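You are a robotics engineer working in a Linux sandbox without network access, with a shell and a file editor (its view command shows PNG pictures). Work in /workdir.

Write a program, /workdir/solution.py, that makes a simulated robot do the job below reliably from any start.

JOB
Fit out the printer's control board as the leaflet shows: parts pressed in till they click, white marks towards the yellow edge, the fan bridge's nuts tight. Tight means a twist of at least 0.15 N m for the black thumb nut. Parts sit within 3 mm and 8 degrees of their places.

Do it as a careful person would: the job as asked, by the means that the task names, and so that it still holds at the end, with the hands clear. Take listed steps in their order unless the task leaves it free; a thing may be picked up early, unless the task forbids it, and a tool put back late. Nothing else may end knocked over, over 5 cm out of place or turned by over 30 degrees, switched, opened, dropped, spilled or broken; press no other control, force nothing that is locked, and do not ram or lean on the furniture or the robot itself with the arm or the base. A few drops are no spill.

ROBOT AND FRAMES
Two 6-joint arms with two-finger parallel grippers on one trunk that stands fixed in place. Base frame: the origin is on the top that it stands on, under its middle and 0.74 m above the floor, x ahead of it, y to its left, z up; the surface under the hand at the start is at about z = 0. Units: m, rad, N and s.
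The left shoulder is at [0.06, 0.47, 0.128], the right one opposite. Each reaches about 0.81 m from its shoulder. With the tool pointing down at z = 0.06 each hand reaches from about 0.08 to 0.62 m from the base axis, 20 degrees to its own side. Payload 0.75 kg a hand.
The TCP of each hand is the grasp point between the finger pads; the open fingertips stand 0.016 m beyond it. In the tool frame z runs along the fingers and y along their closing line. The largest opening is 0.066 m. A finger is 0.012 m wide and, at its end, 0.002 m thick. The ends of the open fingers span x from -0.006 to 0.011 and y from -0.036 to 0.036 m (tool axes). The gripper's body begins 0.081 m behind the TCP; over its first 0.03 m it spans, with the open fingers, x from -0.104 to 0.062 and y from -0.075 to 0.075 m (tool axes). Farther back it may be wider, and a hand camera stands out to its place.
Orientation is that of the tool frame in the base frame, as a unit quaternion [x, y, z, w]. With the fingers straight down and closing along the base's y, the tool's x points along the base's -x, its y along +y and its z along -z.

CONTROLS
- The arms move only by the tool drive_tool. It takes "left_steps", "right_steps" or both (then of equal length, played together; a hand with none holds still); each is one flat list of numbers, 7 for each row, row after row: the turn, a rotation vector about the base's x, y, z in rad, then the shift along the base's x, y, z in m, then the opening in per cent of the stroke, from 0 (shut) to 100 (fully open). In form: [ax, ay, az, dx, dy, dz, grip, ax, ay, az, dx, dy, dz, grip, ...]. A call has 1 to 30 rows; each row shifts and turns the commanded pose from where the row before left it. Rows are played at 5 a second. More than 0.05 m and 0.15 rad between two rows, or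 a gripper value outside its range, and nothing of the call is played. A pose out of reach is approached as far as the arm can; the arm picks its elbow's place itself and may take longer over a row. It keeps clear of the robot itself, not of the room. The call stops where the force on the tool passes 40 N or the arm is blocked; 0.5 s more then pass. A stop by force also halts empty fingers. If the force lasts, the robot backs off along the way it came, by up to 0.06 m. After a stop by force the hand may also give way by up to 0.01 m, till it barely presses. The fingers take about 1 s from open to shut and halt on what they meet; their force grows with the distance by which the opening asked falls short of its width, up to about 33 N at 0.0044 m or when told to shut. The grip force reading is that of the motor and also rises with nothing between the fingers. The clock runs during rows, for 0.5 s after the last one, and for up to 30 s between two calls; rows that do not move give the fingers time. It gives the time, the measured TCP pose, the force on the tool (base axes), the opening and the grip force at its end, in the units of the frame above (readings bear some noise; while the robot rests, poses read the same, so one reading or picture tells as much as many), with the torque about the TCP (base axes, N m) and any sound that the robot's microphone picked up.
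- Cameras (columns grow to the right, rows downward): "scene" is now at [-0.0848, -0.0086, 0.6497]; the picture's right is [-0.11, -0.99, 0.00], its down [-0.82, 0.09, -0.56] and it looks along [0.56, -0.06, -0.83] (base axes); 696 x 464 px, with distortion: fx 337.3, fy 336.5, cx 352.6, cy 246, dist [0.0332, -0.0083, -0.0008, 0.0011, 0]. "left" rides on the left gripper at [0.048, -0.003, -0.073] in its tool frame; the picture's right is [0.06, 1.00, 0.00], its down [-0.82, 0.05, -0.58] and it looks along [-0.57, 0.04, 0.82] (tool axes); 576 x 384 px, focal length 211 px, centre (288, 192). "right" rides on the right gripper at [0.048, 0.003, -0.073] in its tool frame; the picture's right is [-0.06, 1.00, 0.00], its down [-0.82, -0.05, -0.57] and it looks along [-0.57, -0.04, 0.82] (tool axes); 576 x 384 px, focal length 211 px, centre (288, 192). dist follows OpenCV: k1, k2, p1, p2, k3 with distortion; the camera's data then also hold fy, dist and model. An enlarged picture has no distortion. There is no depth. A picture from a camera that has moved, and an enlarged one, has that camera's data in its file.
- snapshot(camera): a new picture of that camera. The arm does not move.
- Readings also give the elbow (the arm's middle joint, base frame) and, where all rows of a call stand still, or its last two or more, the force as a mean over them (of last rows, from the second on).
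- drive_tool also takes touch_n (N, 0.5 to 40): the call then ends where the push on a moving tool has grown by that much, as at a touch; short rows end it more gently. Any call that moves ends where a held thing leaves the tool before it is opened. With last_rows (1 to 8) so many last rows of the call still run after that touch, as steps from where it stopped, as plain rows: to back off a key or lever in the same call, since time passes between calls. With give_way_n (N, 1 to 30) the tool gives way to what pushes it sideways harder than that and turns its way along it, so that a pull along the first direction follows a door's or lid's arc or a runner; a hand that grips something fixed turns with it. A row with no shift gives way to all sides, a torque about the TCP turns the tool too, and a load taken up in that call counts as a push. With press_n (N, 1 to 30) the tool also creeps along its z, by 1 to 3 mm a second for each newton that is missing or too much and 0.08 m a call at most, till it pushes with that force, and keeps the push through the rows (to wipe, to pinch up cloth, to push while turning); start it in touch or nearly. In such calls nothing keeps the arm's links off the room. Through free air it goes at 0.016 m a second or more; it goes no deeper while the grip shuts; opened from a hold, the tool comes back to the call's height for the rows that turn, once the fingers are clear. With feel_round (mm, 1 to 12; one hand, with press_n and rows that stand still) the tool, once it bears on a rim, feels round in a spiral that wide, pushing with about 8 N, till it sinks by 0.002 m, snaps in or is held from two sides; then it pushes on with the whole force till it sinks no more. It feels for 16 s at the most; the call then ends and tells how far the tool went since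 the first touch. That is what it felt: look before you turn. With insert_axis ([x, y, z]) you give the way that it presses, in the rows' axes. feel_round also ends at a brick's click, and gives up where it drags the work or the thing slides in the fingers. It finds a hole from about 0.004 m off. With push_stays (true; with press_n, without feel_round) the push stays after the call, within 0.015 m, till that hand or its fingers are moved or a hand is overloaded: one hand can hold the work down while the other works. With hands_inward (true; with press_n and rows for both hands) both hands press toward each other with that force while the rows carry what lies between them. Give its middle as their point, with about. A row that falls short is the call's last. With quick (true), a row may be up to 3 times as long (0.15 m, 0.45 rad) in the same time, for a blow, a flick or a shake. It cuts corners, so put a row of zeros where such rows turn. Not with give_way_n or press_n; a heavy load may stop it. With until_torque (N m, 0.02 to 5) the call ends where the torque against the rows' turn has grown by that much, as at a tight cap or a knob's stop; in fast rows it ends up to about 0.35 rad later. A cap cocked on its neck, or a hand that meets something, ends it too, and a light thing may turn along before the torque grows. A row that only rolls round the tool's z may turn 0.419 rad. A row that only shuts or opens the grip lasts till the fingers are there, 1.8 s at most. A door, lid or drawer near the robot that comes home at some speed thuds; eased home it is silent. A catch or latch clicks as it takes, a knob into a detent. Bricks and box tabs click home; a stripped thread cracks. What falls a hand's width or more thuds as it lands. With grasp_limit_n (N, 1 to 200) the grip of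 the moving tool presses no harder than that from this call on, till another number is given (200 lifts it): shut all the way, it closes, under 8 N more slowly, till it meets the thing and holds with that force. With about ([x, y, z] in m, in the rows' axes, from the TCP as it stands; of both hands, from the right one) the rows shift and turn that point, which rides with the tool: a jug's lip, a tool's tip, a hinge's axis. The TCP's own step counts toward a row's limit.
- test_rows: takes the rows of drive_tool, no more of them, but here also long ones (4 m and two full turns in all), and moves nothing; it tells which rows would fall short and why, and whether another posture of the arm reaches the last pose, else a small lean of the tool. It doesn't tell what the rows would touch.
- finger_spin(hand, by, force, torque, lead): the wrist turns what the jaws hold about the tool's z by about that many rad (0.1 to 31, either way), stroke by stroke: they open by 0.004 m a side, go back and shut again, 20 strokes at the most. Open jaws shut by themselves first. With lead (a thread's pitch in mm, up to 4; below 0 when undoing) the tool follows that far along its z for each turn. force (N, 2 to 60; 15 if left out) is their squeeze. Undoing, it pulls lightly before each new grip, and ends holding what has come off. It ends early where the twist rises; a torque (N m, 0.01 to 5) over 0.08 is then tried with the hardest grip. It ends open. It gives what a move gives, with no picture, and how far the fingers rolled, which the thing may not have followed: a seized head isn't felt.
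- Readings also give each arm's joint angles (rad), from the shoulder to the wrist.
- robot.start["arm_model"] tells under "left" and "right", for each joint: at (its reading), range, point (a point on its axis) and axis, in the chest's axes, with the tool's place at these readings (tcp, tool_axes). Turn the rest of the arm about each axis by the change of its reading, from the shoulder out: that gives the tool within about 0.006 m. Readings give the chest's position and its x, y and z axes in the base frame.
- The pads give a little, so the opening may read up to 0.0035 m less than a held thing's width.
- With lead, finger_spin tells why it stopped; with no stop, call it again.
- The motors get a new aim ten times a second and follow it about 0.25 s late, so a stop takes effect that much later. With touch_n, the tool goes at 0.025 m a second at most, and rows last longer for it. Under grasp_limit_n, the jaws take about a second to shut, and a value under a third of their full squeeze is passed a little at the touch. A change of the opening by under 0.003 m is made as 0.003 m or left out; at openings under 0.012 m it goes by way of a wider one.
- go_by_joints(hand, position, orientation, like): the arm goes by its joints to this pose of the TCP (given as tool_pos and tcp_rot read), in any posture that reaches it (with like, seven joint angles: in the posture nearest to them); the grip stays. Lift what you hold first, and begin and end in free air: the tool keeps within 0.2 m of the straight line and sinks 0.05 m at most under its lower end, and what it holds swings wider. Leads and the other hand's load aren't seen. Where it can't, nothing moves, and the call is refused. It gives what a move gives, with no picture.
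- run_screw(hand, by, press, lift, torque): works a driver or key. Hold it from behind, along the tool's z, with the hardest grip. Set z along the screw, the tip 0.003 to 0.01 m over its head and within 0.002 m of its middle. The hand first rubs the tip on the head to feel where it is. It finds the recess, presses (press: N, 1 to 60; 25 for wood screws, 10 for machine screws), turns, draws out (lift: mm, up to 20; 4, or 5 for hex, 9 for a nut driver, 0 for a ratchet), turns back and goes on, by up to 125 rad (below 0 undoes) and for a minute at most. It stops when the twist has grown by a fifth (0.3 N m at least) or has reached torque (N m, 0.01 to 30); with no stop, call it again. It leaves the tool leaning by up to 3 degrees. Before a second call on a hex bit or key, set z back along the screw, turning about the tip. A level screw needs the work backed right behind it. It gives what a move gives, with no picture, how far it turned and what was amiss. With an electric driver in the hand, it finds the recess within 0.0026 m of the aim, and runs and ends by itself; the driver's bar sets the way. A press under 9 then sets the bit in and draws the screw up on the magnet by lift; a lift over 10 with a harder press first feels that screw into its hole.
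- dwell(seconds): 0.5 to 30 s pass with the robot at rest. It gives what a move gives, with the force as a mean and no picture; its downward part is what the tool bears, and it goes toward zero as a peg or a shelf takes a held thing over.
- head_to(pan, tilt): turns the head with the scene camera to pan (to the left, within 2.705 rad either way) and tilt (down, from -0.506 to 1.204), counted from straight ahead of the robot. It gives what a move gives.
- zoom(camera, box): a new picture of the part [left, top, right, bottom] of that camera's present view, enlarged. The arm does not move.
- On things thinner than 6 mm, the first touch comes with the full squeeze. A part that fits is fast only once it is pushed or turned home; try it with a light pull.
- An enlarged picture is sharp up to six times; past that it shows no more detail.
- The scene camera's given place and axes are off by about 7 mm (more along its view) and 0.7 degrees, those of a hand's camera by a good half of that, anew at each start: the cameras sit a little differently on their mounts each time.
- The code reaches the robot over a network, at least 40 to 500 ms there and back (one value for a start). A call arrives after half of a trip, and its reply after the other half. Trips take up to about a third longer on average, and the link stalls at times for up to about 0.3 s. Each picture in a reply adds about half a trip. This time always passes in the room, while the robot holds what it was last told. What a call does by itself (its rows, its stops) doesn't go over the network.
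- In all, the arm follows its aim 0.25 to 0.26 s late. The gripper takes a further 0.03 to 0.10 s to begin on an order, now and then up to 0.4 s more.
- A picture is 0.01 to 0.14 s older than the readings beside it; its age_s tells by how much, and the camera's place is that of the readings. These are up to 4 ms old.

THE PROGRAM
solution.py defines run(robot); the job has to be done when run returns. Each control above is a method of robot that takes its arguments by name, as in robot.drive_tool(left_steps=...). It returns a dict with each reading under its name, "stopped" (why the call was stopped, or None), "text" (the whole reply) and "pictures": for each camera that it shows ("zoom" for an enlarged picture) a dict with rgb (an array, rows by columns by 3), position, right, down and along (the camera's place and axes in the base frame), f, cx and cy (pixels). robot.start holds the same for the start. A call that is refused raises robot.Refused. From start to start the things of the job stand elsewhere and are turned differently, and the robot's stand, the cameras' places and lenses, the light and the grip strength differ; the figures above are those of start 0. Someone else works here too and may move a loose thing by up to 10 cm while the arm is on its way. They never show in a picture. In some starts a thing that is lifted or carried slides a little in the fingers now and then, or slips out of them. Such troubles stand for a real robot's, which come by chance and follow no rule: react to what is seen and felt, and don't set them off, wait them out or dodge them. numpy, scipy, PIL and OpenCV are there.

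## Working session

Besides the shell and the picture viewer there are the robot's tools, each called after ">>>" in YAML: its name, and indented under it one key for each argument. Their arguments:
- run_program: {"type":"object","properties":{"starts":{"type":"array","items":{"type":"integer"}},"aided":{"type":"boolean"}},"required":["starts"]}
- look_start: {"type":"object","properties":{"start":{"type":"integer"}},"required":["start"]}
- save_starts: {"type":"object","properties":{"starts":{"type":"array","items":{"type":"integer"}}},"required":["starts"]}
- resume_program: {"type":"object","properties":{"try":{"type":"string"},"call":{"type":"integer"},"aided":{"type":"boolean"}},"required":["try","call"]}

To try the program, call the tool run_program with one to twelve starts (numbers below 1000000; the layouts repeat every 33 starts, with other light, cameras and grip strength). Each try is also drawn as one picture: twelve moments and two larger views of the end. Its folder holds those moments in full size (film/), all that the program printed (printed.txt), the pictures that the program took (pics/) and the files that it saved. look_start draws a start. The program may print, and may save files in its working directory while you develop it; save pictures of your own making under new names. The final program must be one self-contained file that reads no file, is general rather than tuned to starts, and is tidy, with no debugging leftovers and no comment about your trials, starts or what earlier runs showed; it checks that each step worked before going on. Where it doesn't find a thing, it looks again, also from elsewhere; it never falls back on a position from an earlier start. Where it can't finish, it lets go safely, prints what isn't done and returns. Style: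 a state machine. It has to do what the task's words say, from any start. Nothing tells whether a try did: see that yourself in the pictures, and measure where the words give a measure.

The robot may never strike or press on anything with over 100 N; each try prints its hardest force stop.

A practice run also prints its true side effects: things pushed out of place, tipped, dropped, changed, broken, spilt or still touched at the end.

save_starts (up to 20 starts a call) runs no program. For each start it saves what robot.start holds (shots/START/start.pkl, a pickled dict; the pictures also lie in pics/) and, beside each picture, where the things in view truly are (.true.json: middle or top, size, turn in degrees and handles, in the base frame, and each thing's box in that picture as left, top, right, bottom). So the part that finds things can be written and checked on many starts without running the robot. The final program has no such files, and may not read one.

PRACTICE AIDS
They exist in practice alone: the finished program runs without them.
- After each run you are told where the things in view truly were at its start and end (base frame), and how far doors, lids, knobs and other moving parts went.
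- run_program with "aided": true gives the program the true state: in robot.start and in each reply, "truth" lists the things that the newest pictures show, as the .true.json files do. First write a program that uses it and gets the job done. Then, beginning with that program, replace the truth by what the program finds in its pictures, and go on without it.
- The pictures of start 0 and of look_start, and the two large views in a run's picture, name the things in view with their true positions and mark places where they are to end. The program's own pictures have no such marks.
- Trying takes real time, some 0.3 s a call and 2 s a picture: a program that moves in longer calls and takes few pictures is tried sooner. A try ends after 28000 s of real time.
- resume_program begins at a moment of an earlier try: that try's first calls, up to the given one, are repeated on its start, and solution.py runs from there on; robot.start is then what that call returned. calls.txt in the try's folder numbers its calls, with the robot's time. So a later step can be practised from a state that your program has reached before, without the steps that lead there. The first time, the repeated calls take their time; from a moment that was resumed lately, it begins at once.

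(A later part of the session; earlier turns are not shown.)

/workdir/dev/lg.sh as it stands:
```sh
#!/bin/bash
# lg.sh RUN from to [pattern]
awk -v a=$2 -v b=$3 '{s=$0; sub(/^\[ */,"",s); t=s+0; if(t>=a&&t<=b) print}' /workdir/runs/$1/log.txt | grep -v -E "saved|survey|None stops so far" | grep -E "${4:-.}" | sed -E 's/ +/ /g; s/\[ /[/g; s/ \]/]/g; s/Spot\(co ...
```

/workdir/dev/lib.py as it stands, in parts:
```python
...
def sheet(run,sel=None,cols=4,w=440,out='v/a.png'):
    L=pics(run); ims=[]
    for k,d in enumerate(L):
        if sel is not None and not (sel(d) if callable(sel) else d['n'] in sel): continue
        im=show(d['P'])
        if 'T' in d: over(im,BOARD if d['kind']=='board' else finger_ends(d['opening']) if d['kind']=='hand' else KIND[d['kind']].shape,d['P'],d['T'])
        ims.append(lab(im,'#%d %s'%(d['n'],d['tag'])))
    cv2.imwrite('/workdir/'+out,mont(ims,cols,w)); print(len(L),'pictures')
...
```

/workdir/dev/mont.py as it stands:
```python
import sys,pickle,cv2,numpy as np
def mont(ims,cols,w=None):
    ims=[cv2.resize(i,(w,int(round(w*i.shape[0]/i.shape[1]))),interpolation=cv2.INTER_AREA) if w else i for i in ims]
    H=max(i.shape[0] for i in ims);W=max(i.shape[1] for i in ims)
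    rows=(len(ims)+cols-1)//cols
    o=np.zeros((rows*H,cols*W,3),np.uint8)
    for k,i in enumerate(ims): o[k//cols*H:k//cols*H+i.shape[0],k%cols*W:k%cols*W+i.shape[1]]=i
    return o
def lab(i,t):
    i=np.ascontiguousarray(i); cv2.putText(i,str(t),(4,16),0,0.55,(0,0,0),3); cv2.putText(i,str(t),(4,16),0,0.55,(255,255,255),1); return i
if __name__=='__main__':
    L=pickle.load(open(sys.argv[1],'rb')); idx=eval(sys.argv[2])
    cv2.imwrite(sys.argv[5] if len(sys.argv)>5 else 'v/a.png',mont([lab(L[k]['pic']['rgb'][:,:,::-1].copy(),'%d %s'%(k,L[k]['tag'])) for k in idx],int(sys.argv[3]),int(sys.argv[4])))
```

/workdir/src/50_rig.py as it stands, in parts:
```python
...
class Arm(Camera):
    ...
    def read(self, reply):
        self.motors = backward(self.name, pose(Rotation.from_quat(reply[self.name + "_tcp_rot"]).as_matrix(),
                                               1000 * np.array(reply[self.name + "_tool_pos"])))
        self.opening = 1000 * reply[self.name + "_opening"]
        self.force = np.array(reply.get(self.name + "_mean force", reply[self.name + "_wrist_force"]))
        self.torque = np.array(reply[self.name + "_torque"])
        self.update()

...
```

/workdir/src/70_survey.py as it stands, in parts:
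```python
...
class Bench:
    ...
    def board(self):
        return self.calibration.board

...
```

```bash
cd /workdir; cat > dev/ends.sh <<'E'
#!/bin/bash
for r in /workdir/runs/$1_*; do echo -n "$(basename $r) $(grep END $r/log.txt | cut -c1-45) "; grep -B3 "STATE check_nut" $r/log.txt | grep roll | sed -E 's/.* T ([-0-9.]+).*/\1/' | tr '\n' ' '; grep -A3 "STATE check_nut" $r/log.txt | grep placed | sed -E 's/ +/ /g; s/ \]/]/g; s/.* ([-0-9.]+)\] board.*/ nut \1;/' | tr '\n' ' '; echo; done
E
chmod +x dev/ends.sh; dev/ends.sh 041; grep TROUBLE runs/041_start7[012]/log.txt runs/041_start69/log.txt runs/041_start68/log.txt| cut -c10-110; t=$(grep "stick is not to be made" runs/041_start71/log.txt | sed -E 's/^\[ *([0-9]+).*/\1/'); W=150 dev/lg.sh 041_start71 $((t-22)) $((t+60)) "STATE|watch|sight|push|placed|heard|sits"
```

```text
041_start67 [2421 #1411] END clicks 17 todo 0 cpu 96 mem  0.34 0.38 0.27 0.33  nut -0.54;  nut 0.57; 
041_start68 [2043 #1361] END clicks 17 todo 0 cpu 85 mem  0.32 0.34 0.19 0.23  nut -1.38;  nut 1.97; 
041_start69 [2268 #1276] END clicks 17 todo 0 cpu 88 mem  0.28 0.33 0.27 0.31  nut 0.08;  nut 1.41; 
041_start70 [2390 #1549] END clicks 17 todo 0 cpu 96 mem  0.29 0.30 0.27 0.25  nut 1.61;  nut 2.17; 
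041_start71 [2184 #1428] END clicks 17 todo 0 cpu 98 mem  0.31 0.33 0.32 0.31  nut 1.8;  nut 1.4; 
041_start72 [2770 #1439] END clicks 17 todo 0 cpu 93 mem  0.26 0.32 0.30 0.30  nut 1.27;  nut 1.54; 
041_start73 [1854 #1179] END clicks 17 todo 0 cpu 73 mem  0.28 0.28 0.26 0.30  nut 0.33;  nut 1.73; 
041_start74 [2081 #1335] END clicks 17 todo 0 cpu 89 mem  0.30 0.32 0.28 0.31  nut 1.62;  nut 1.26; 
start70/log.txt:[ 591 #376] TROUBLE stopped in row 3 (left hand): the held thing left the tool; the c
start70/log.txt:[ 595 #379] TROUBLE the wireless module has slipped out
start70/log.txt:[ 632 #396] TROUBLE the wireless module is not as it was
start70/log.txt:[ 645 #403] TROUBLE the wireless module is not as it was
start70/log.txt:[ 949 #630] TROUBLE the relay does not go in
start70/log.txt:[ 967 #640] TROUBLE the other hand does not see the relay
start70/log.txt:[ 991 #652] TROUBLE the relay is not as it was
start70/log.txt:[1012 #664] TROUBLE the relay is not as it was
start70/log.txt:[1037 #677] TROUBLE the relay had to be set down
start71/log.txt:[ 407 #248] TROUBLE the gold driver does not sit home
start71/log.txt:[ 483 #296] TROUBLE the gold driver is not where it was
start71/log.txt:[ 873 #558] TROUBLE the stick is not to be made out at its place
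start71/log.txt:[1992 #1301] TROUBLE the thumb nut had to be set down
start72/log.txt:[ 406 #194] TROUBLE the blue driver does not sit home
start72/log.txt:[1753 #904] TROUBLE the green terminal block does not go in
start69/log.txt:[1963 #1088] TROUBLE the thumb nut had to be set down
start69/log.txt:[2052 #1147] TROUBLE stopped in row 2 (left hand): the force on the tool passed its l
start69/log.txt:[2076 #1159] TROUBLE the thumb nut had to be set down
start68/log.txt:[ 317 #208] TROUBLE a pose is out of reach
start68/log.txt:[ 334 #220] TROUBLE the blue driver had to be set down
start68/log.txt:[ 495 #323] TROUBLE the gold driver is not where it was
start68/log.txt:[ 581 #379] TROUBLE stopped in row 30 (left hand): the held thing left the tool; the 
start68/log.txt:[ 583 #381] TROUBLE the red driver has slipped out
start68/log.txt:[1554 #1009] TROUBLE stopped in row 5 (left hand): the held thing left the tool; the 
start68/log.txt:[1556 #1011] TROUBLE the fan bridge has slipped out
start68/log.txt:[1666 #1106] TROUBLE the thumb nut is not as it was
start68/log.txt:[1858 #1235] TROUBLE the thumb nut had to be set down
[853 #539] push 4 F [0.58 -2.9 11.96] turn [0.02 -0.21 -0.06] end [-0. -0.42 -4.7] open 6.9
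[853 #540] watch left stick OK e 0.48 c 0.76 seen 68 sure 0 turned 0.3 side 0.2 depth -0.0 (raw +0.1 0.3deg) sd 0.9
[853 #540] sight e 0.86 seen 188 board off [0.04 -0.04 -0.06] [0.61 0.16 0.18] => turn [0.18 -0.53 0.05] end [0.08 -0.67 -4.77]
[854 #541] reply drive_tool None heard: snap
[854 #541] push 9 F [2.08 -3.96 15.22] turn [0.52 -0.29 -0.07] end [-0.07 -0.66 -8.11] open 6.9
[854 #541] STATE release stick cpu 41
[858 #544] STATE check stick cpu 41
[858 #545] watch left stick OK e 0.40 c 0.89 seen 51 sure 0 turned 3.1 side 2.6 depth -0.1 (raw +0.1 0.7deg) sd 1.0
[858 #545] watch left stick OK e 0.62 c 0.87 seen 54 sure 0 turned 2.5 side 0.2 depth -0.8 (raw -1.4 0.4deg) sd 1.1
[858 #545] placed e 0.86 [-5.03 -0.08 -0.34] [-0.19 -0.03 -6.69] board [343.55 50.84]
[858 #545] sits [-5.03 -0.08 -0.34] [-0.2 0.54 -0.21]
[858 #545] STATE press stick cpu 41
[861 #547] reply drive_tool None heard: pop
[866 #552] push 10 F [2.41 -4.16 17.48] [343.5 144.07 103.49] open 6.9
[868 #553] push 17 F [0.23 -2.36 21.62] [340.69 143.44 102.38] open 6.9
[871 #556] STATE check stick cpu 41
[871 #557] watch left stick BAD e 0.24 c 0.69 seen 41 sure 0 turned 1.3 side 1.7 depth 0.1 (raw +0.1 1.3deg) sd 2.3
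[871 #557] watch left stick BAD e 0.29 c 0.76 seen 42 sure 0 turned 5.2 side 3.3 depth -0.1 (raw -0.1 5.2deg) sd 2.3
[873 #558] STATE recover stick cpu 41
[879 #562] STATE check_again stick cpu 42
[884 #564] watch left stick BAD e 0.06 c 0.52 seen 64 sure 0 turned 0.0 side 0.5 depth -0.0 (raw -0.0 0.0deg) sd 3.0
[884 #564] watch left stick BAD e 0.18 c 0.54 seen 70 sure 0 turned 3.4 side 1.0 depth 0.5 (raw +0.5 3.4deg) sd 3.0
[889 #567] watch left stick BAD e 0.10 c 0.53 seen 87 sure 0 turned 0.2 side 1.5 depth 0.0 (raw +0.0 0.2deg) sd 3.0
[889 #567] watch left stick OK e 0.29 c 0.92 seen 79 sure 0 turned 5.1 side 8.0 depth 2.0 (raw -1.0 4.1deg) sd 2.5
[889 #567] placed e 0.82 [4.75 0.45 0.03] [1.26 -4.02 -12.59] board [343.55 50.84]
[889 #567] sits [4.75 0.45 0.03] [1.31 -4.56 -6.12]
[893 #569] watch left stick BAD e 0.03 c 0.61 seen 79 sure 0 turned 0.3 side 2.7 depth -0.1 (raw -0.1 0.3deg) sd 1.9
[893 #569] watch left stick BAD e 0.39 c 0.71 seen 49 sure 0 turned 13.8 side 7.9 depth 0.2 (raw +0.2 13.8deg) sd 1.9
[895 #570] STATE begin_part relay cpu 43
[895 #570] STATE find relay cpu 43
[904 #576] STATE pick relay cpu 45
[911 #579] watch left relay OK e 0.80 c 0.96 seen 127 sure 0 turned 1.3 side 1.6 depth -0.2 (raw +0.1 0.5deg) sd 1.0
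[917 #584] STATE inspect relay cpu 45
[917 #585] watch left relay OK e 0.82 c 0.86 seen 131 sure 0 turned 2.9 side 0.1 depth -0.1 (raw -1.4 0.2deg) sd 0.9
[917 #585] STATE hand_over relay cpu 45
[930 #589] watch left relay OK e 0.77 c 0.92 seen 125 sure 0 turned 0.4 side 0.1 depth 0.0 (raw +0.1 0.5deg) sd 0.9
[930 #590] watch right relay OK e 0.69 c 0.98 seen 125 sure 0 turned 1.2 side 2.7 depth 1.0 (raw -0.3 0.4deg) sd 0.7
```

```bash
cd /workdir && grep -h -o "heard: .*" runs/0{3[4-9],4*}_*/log.txt | cut -c1-40 | sort | uniq -c; grep -n "heard: .*pop" runs/*/log.txt | cut -c1-100; cat > /tmp/a.py <<'E'
exec(open('/workdir/dev/lib.py').read())
sheet('041_start71',lambda d:d['n'] in (545,557,567) and d['tag']!='board' or d['tag']=='end',4,400)
E
python3 /tmp/a.py
```

```text
      1 heard: pop
      2 heard: pop | stops so far: 4, the hardes
      3 heard: pop | stops so far: 7, the hardes
      1 heard: pop | stops so far: 8, the hardes
      1 heard: pop | stops so far: 9, the hardes
      1 heard: pop, thud | stops so far: 4, the 
    568 heard: snap
      1 heard: snap | stopped in row 4 (right ha
     11 heard: snap | stops so far: 1
     24 heard: snap | stops so far: 1, the harde
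     11 heard: snap | stops so far: 2, the harde
      8 heard: snap | stops so far: 3, the harde
      7 heard: snap | stops so far: 4, the harde
      1 heard: thud | stopped in row 15 (left ha
      1 heard: thud | stopped in row 18 (left ha
      1 heard: thud | stopped in row 19 (left ha
      2 heard: thud | stopped in row 23 (right h
      1 heard: thud | stopped in row 30 (left ha
      1 heard: thud | stopped in row 7 (right ha
      1 heard: thud | stops so far: 3, the harde
      2 heard: thud | stops so far: 4, the harde
      1 heard: thud | stops so far: 7, the harde
runs/036_start37/log.txt:938:[1825 #1140]    reply drive_tool stopped in row 20 (right hand): the fo
runs/036_start37/log.txt:958:[1853 #1159]    reply drive_tool None heard: pop | stops so far: 4, the
runs/036_start37/log.txt:1002:[1956 #1219]    reply drive_tool None heard: pop | stops so far: 4, th
runs/036_start37/log.txt:1106:[2177 #1333]    reply drive_tool None heard: pop | stops so far: 7, th
runs/036_start37/log.txt:1203:[2415 #1453]    reply drive_tool None heard: pop | stops so far: 7, th
runs/036_start37/log.txt:1226:[2466 #1479]    reply drive_tool None heard: pop | stops so far: 7, th
runs/036_start37/log.txt:1277:[2589 #1541]    reply drive_tool None heard: pop | stops so far: 8, th
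runs/036_start37/log.txt:1285:[2599 #1547]    reply drive_tool None heard: pop | stops so far: 9, th
runs/041_start71/log.txt:486:[ 861 #547]    reply drive_tool None heard: pop
334 pictures
```

View /workdir/v/a.png

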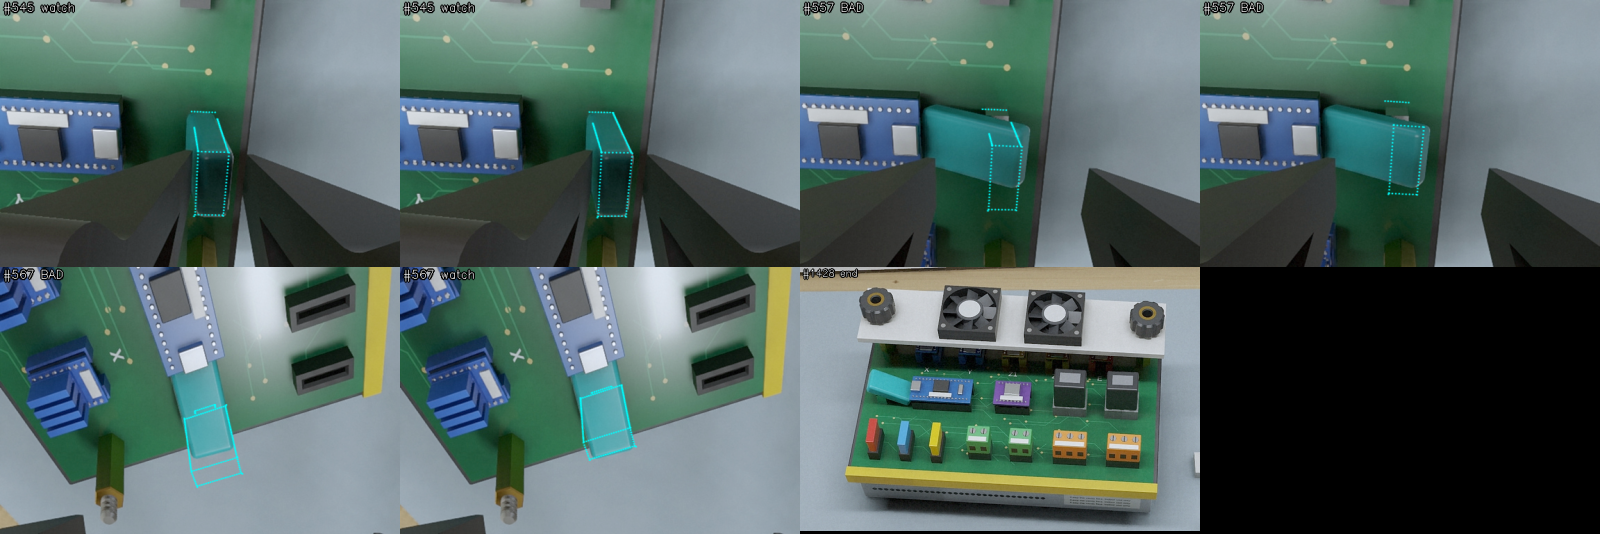

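```bash
cd /workdir && for r in runs/0{36,37,39,40,41}_*; do awk -v r=$(basename $r) '/STATE (insert|begin_part)/{c=0} /heard: snap/{c=1} /STATE check /{k=$0; sub(/.*STATE check /,"",k); sub(/ cpu.*/,"",k)} /sits/{s=$0; sub(/.*sits /,"",s); gsub(/ +/," ",s); if(p){print r, k, ps, "->", s; p=0}} /STATE press/{if(c){p=1; ps=s}}' $r/log.txt; done | cut -c1-170; grep -h "TRUE" runs/0{37,39,40,41}_*/log.txt | sed -E 's/.*TRUE ([a-z -]+) \[.*tilt (.*)/\2 \1/' | awk '$1>2' | sort | uniq -c; grep -c "STATE press" runs/04*/log.txt | tr '\n' ' ' | sed 's/runs.//g; s/.log.txt//g'
```

```text
041_start71 stick [-5.03 -0.08 -0.34] [-0.2 0.54 -0.21] -> [4.75 0.45 0.03] [ 1.31 -4.56 -6.12]
      1 114 plug-in relay
      5 3 blue driver module
      3 3 gold driver module
      2 3 red driver module
      2 3 wireless module
      4 4 gold driver module
      1 4 red driver module
      1 4 wireless module
      1 5 gold driver module
      1 6 plug-in relay
      1 74 processor module
      2 90 blue fuse
      4 90 green terminal block
      2 90 orange terminal block
      3 90 plug-in relay
      2 90 red fuse
      2 90 yellow fuse
      1 94 gold driver module
      1 96 blue driver module
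      2 96 gold driver module
      2 96 red driver module
040_start52:2 040_start58:1 040_start59:0 040_start61:0 040_start62:2 040_start63:0 040_start64:2 040_start65:0 041_start67:0 041_start68:0 041_start69:0 041_start70:0 041_start71:3 041_start72:0 041_start73:0 041_start74:0 
```

```bash
cd /workdir && W=130 dev/lg.sh 041_start68 1980 2043 "roll|STATE|placed|grip" | tail -24; W=150 dev/lg.sh 041_start69 2030 2055; grep "TRUE" runs/041_start72/log.txt | head -4;  W=150 dev/lg.sh 041_start68 300 318
```

```text
[2001 #1327] roll -5.40 True q6 -2.68 T -0.03 F [4.7 -5.2 1.] tcp [378.63 96.19 130.03] lean 0.7 elbow 1.19
[2001 #1328] placed e 0.59 [-1.14 -0.87 -72.06] [-0.35 1.28 2.57] board [330.57 2.28]
[2006 #1332] grip left 0.0 -> 22.9
[2011 #1334] roll 5.40 True q6 2.71 T 0.03 F [1.3 -3.4 3.5] tcp [372.07 98.72 120.31] lean 1.4 elbow 1.24
[2011 #1334] STATE screw thumb nut cpu 84
[2014 #1336] grip left 40.1 -> 40.0
[2019 #1339] roll -5.41 True q6 -2.68 T 0.04 F [1.1 -3.2 -0.2] tcp [373.22 98.18 127.16] lean 0.6 elbow 1.23
[2019 #1340] placed e 0.68 [-1.41 -0.4 -19.88] [-0.54 0.33 1.78] board [329.99 2.46]
[2024 #1344] grip left 0.0 -> 22.9
[2027 #1346] roll 5.40 False q6 -0.73 T -0.17 F [1.1 -0.9 5.9] tcp [367.83 100.76 119.63] lean 1.5 elbow 1.28
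[2027 #1346] STATE tighten thumb nut cpu 84
[2028 #1347] roll 0.05 True q6 -0.74 T 0.20 F [-1.2 -0.6 -0.2] tcp [367.83 100.76 119.63] lean 1.4 elbow 1.29
[2028 #1348] roll 0.05 True q6 -0.68 T 0.22 F [-2. 2.3 1.3] tcp [367.83 100.86 119.63] lean 1.4 elbow 1.29
[2029 #1349] roll 0.05 True q6 -0.64 T 0.25 F [-3.5 2.9 -0.1] tcp [367.83 100.86 119.63] lean 1.3 elbow 1.29
[2030 #1350] roll 0.05 True q6 -0.59 T 0.27 F [-0.4 0.9 -0.5] tcp [367.93 100.86 119.63] lean 1.4 elbow 1.29
[2031 #1351] roll 0.05 True q6 -0.54 T 0.23 F [-2. 2.2 0.3] tcp [368.03 100.95 119.63] lean 1.5 elbow 1.29
[2032 #1352] roll 0.05 True q6 -0.49 T 0.21 F [-2.5 2.7 0.1] tcp [368.13 100.95 119.63] lean 1.5 elbow 1.29
[2033 #1353] roll 0.05 True q6 -0.43 T 0.19 F [-3. 3.3 -0.3] tcp [367.93 101.05 119.64] lean 1.5 elbow 1.29
[2033 #1354] roll 0.05 True q6 -0.38 T 0.23 F [-2.2 0.8 0.4] tcp [368.03 101.15 119.64] lean 1.5 elbow 1.29
[2035 #1356] grip left 39.4 -> 39.2
[2037 #1357] STATE check_nut thumb nut cpu 84
[2037 #1358] placed e 0.74 [-0.64 0.86 -165.12] [-0.24 0.01 1.97] board [329.05 2.99]
[2039 #1359] STATE begin_part cpu 85
[2039 #1359] STATE finish cpu 85
[2036 #1132] settled True [0.08 0.08 -0.01 0.16 -0.25 -0.36]
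[2041 #1136] push 4 F [2.74 -3.01 11.91] turn [-0.14 0.44 -0.12] end [-0.49 -0.45 9.67] open 22.4
[2041 #1136] landed
[2041 #1137] watch left thumb nut OK e 0.50 c 0.97 seen 185 sure 197 turned 11.0 side 0.4 depth -0.1 (raw +0.3 10.9deg) sd 0.8
[2041 #1138] sight e 0.82 seen 555 board off [-0.26 -1.07 0.3] [-0.47 0.45 1.05] => turn [-0.13 -0.35 10.52] end [-1.42 -0.48 7.83]
[2047 #1143] risen False by -0.7 of 13.4 e 0.82
[2047 #1143] lifted True [0.93 1.34 13.39]
[2047 #1144] watch left thumb nut OK e 0.60 c 0.99 seen 191 sure 197 turned 0.2 side 0.1 depth 0.0 (raw +0.3 0.1deg) sd 0.8
[2047 #1145] sight e 0.84 seen 586 board off [0.01 -0.96 0.4] [-0.86 0.97 -0.35] => turn [0.21 -1.09 10.05] end [-0.88 0.11 14.68]
[2052 #1147] reply drive_tool stopped in row 2 (left hand): the force on the tool passed its limit at 40 N (the readings are from after the stop); the
[2052 #1147] TROUBLE stopped in row 2 (left hand): the force on the tool passed its limit at 40 N (the readings are from after the stop); the commande
[2052 #1147] STATE recover thumb nut cpu 80
[2770 #1439] TRUE fan bridge [44.  0.  0.] yaw 90 tilt 0
[2770 #1439] TRUE blue driver module [ 45.  63. -29.] yaw -90 tilt 0
[2770 #1439] TRUE blue driver module [ 45.  31. -27.] yaw -90 tilt 2
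[2770 #1439] TRUE gold driver module [ 45.  -1. -27.] yaw -90 tilt 1
[300 #189] push 4 F [-0.78 -1.29 11.39] turn [-0.77 -0.79 0.19] end [0.98 -1.8 -0.4] open 12.9
[300 #189] landed
[300 #190] watch right blue driver OK e 0.66 c 0.96 seen 150 sure 259 turned 10.7 side 1.9 depth -0.9 (raw +0.2 0.1deg) sd 0.6
[300 #190] sight e 0.78 seen 444 board off [0.11 0.01 -0.03] [-0.07 -0.8 -0.53] => turn [9.98 -0.79 0.44] end [0.78 2.38 0.38]
[304 #193] lifted True [-0.66 0.95 5.49]
[304 #194] watch right blue driver OK e 0.70 c 0.99 seen 146 sure 259 turned 3.6 side 0.8 depth 0.4 (raw +0.1 0.2deg) sd 0.6
[304 #194] sight e 0.77 seen 479 board off [-0.02 -0.15 0.03] [0.22 -2.08 -0.46] => turn [5.76 -0.07 0.19] end [-1.07 0.69 5.06]
[307 #197] settled True [0.04 -0.05 0.06 -0.08 -0.09 0.71]
[310 #200] push 4 F [-0.93 -0.99 7.27] turn [-0.28 -0.18 -0.23] end [-0.41 -0.47 -0.41] open 12.9
[310 #200] landed
[310 #201] watch right blue driver OK e 0.66 c 0.97 seen 147 sure 259 turned 4.7 side 0.8 depth -0.3 (raw +0.1 0.2deg) sd 0.6
[310 #201] sight e 0.76 seen 504 board off [0.18 0.04 0.01] [-0.09 -2.07 -0.74] => turn [4.18 -0.39 -0.41] end [-0.08 1.3 0.01]
[312 #202] push 9 F [0.65 1.08 11.97] turn [-1.04 -0.36 0.09] end [-0.6 -2.61 -4.29] open 12.9
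[317 #207] risen False by 0.1 of 9.3 e 0.69
[317 #207] lifted True [-0.3 -1.58 9.25]
[317 #208] watch right blue driver OK e 0.70 c 0.97 seen 196 sure 259 turned 10.2 side 1.6 depth -1.2 (raw +0.0 0.2deg) sd 0.5
[317 #208] sight e 0.68 seen 503 board off [0.12 0.01 0.06] [-0.11 0.18 -0.68] => turn [8.66 -0.07 0.34] end [-0.07 0.11 9.94]
[317 #208] TROUBLE a pose is out of reach
[317 #208] STATE recover blue driver cpu 17
```

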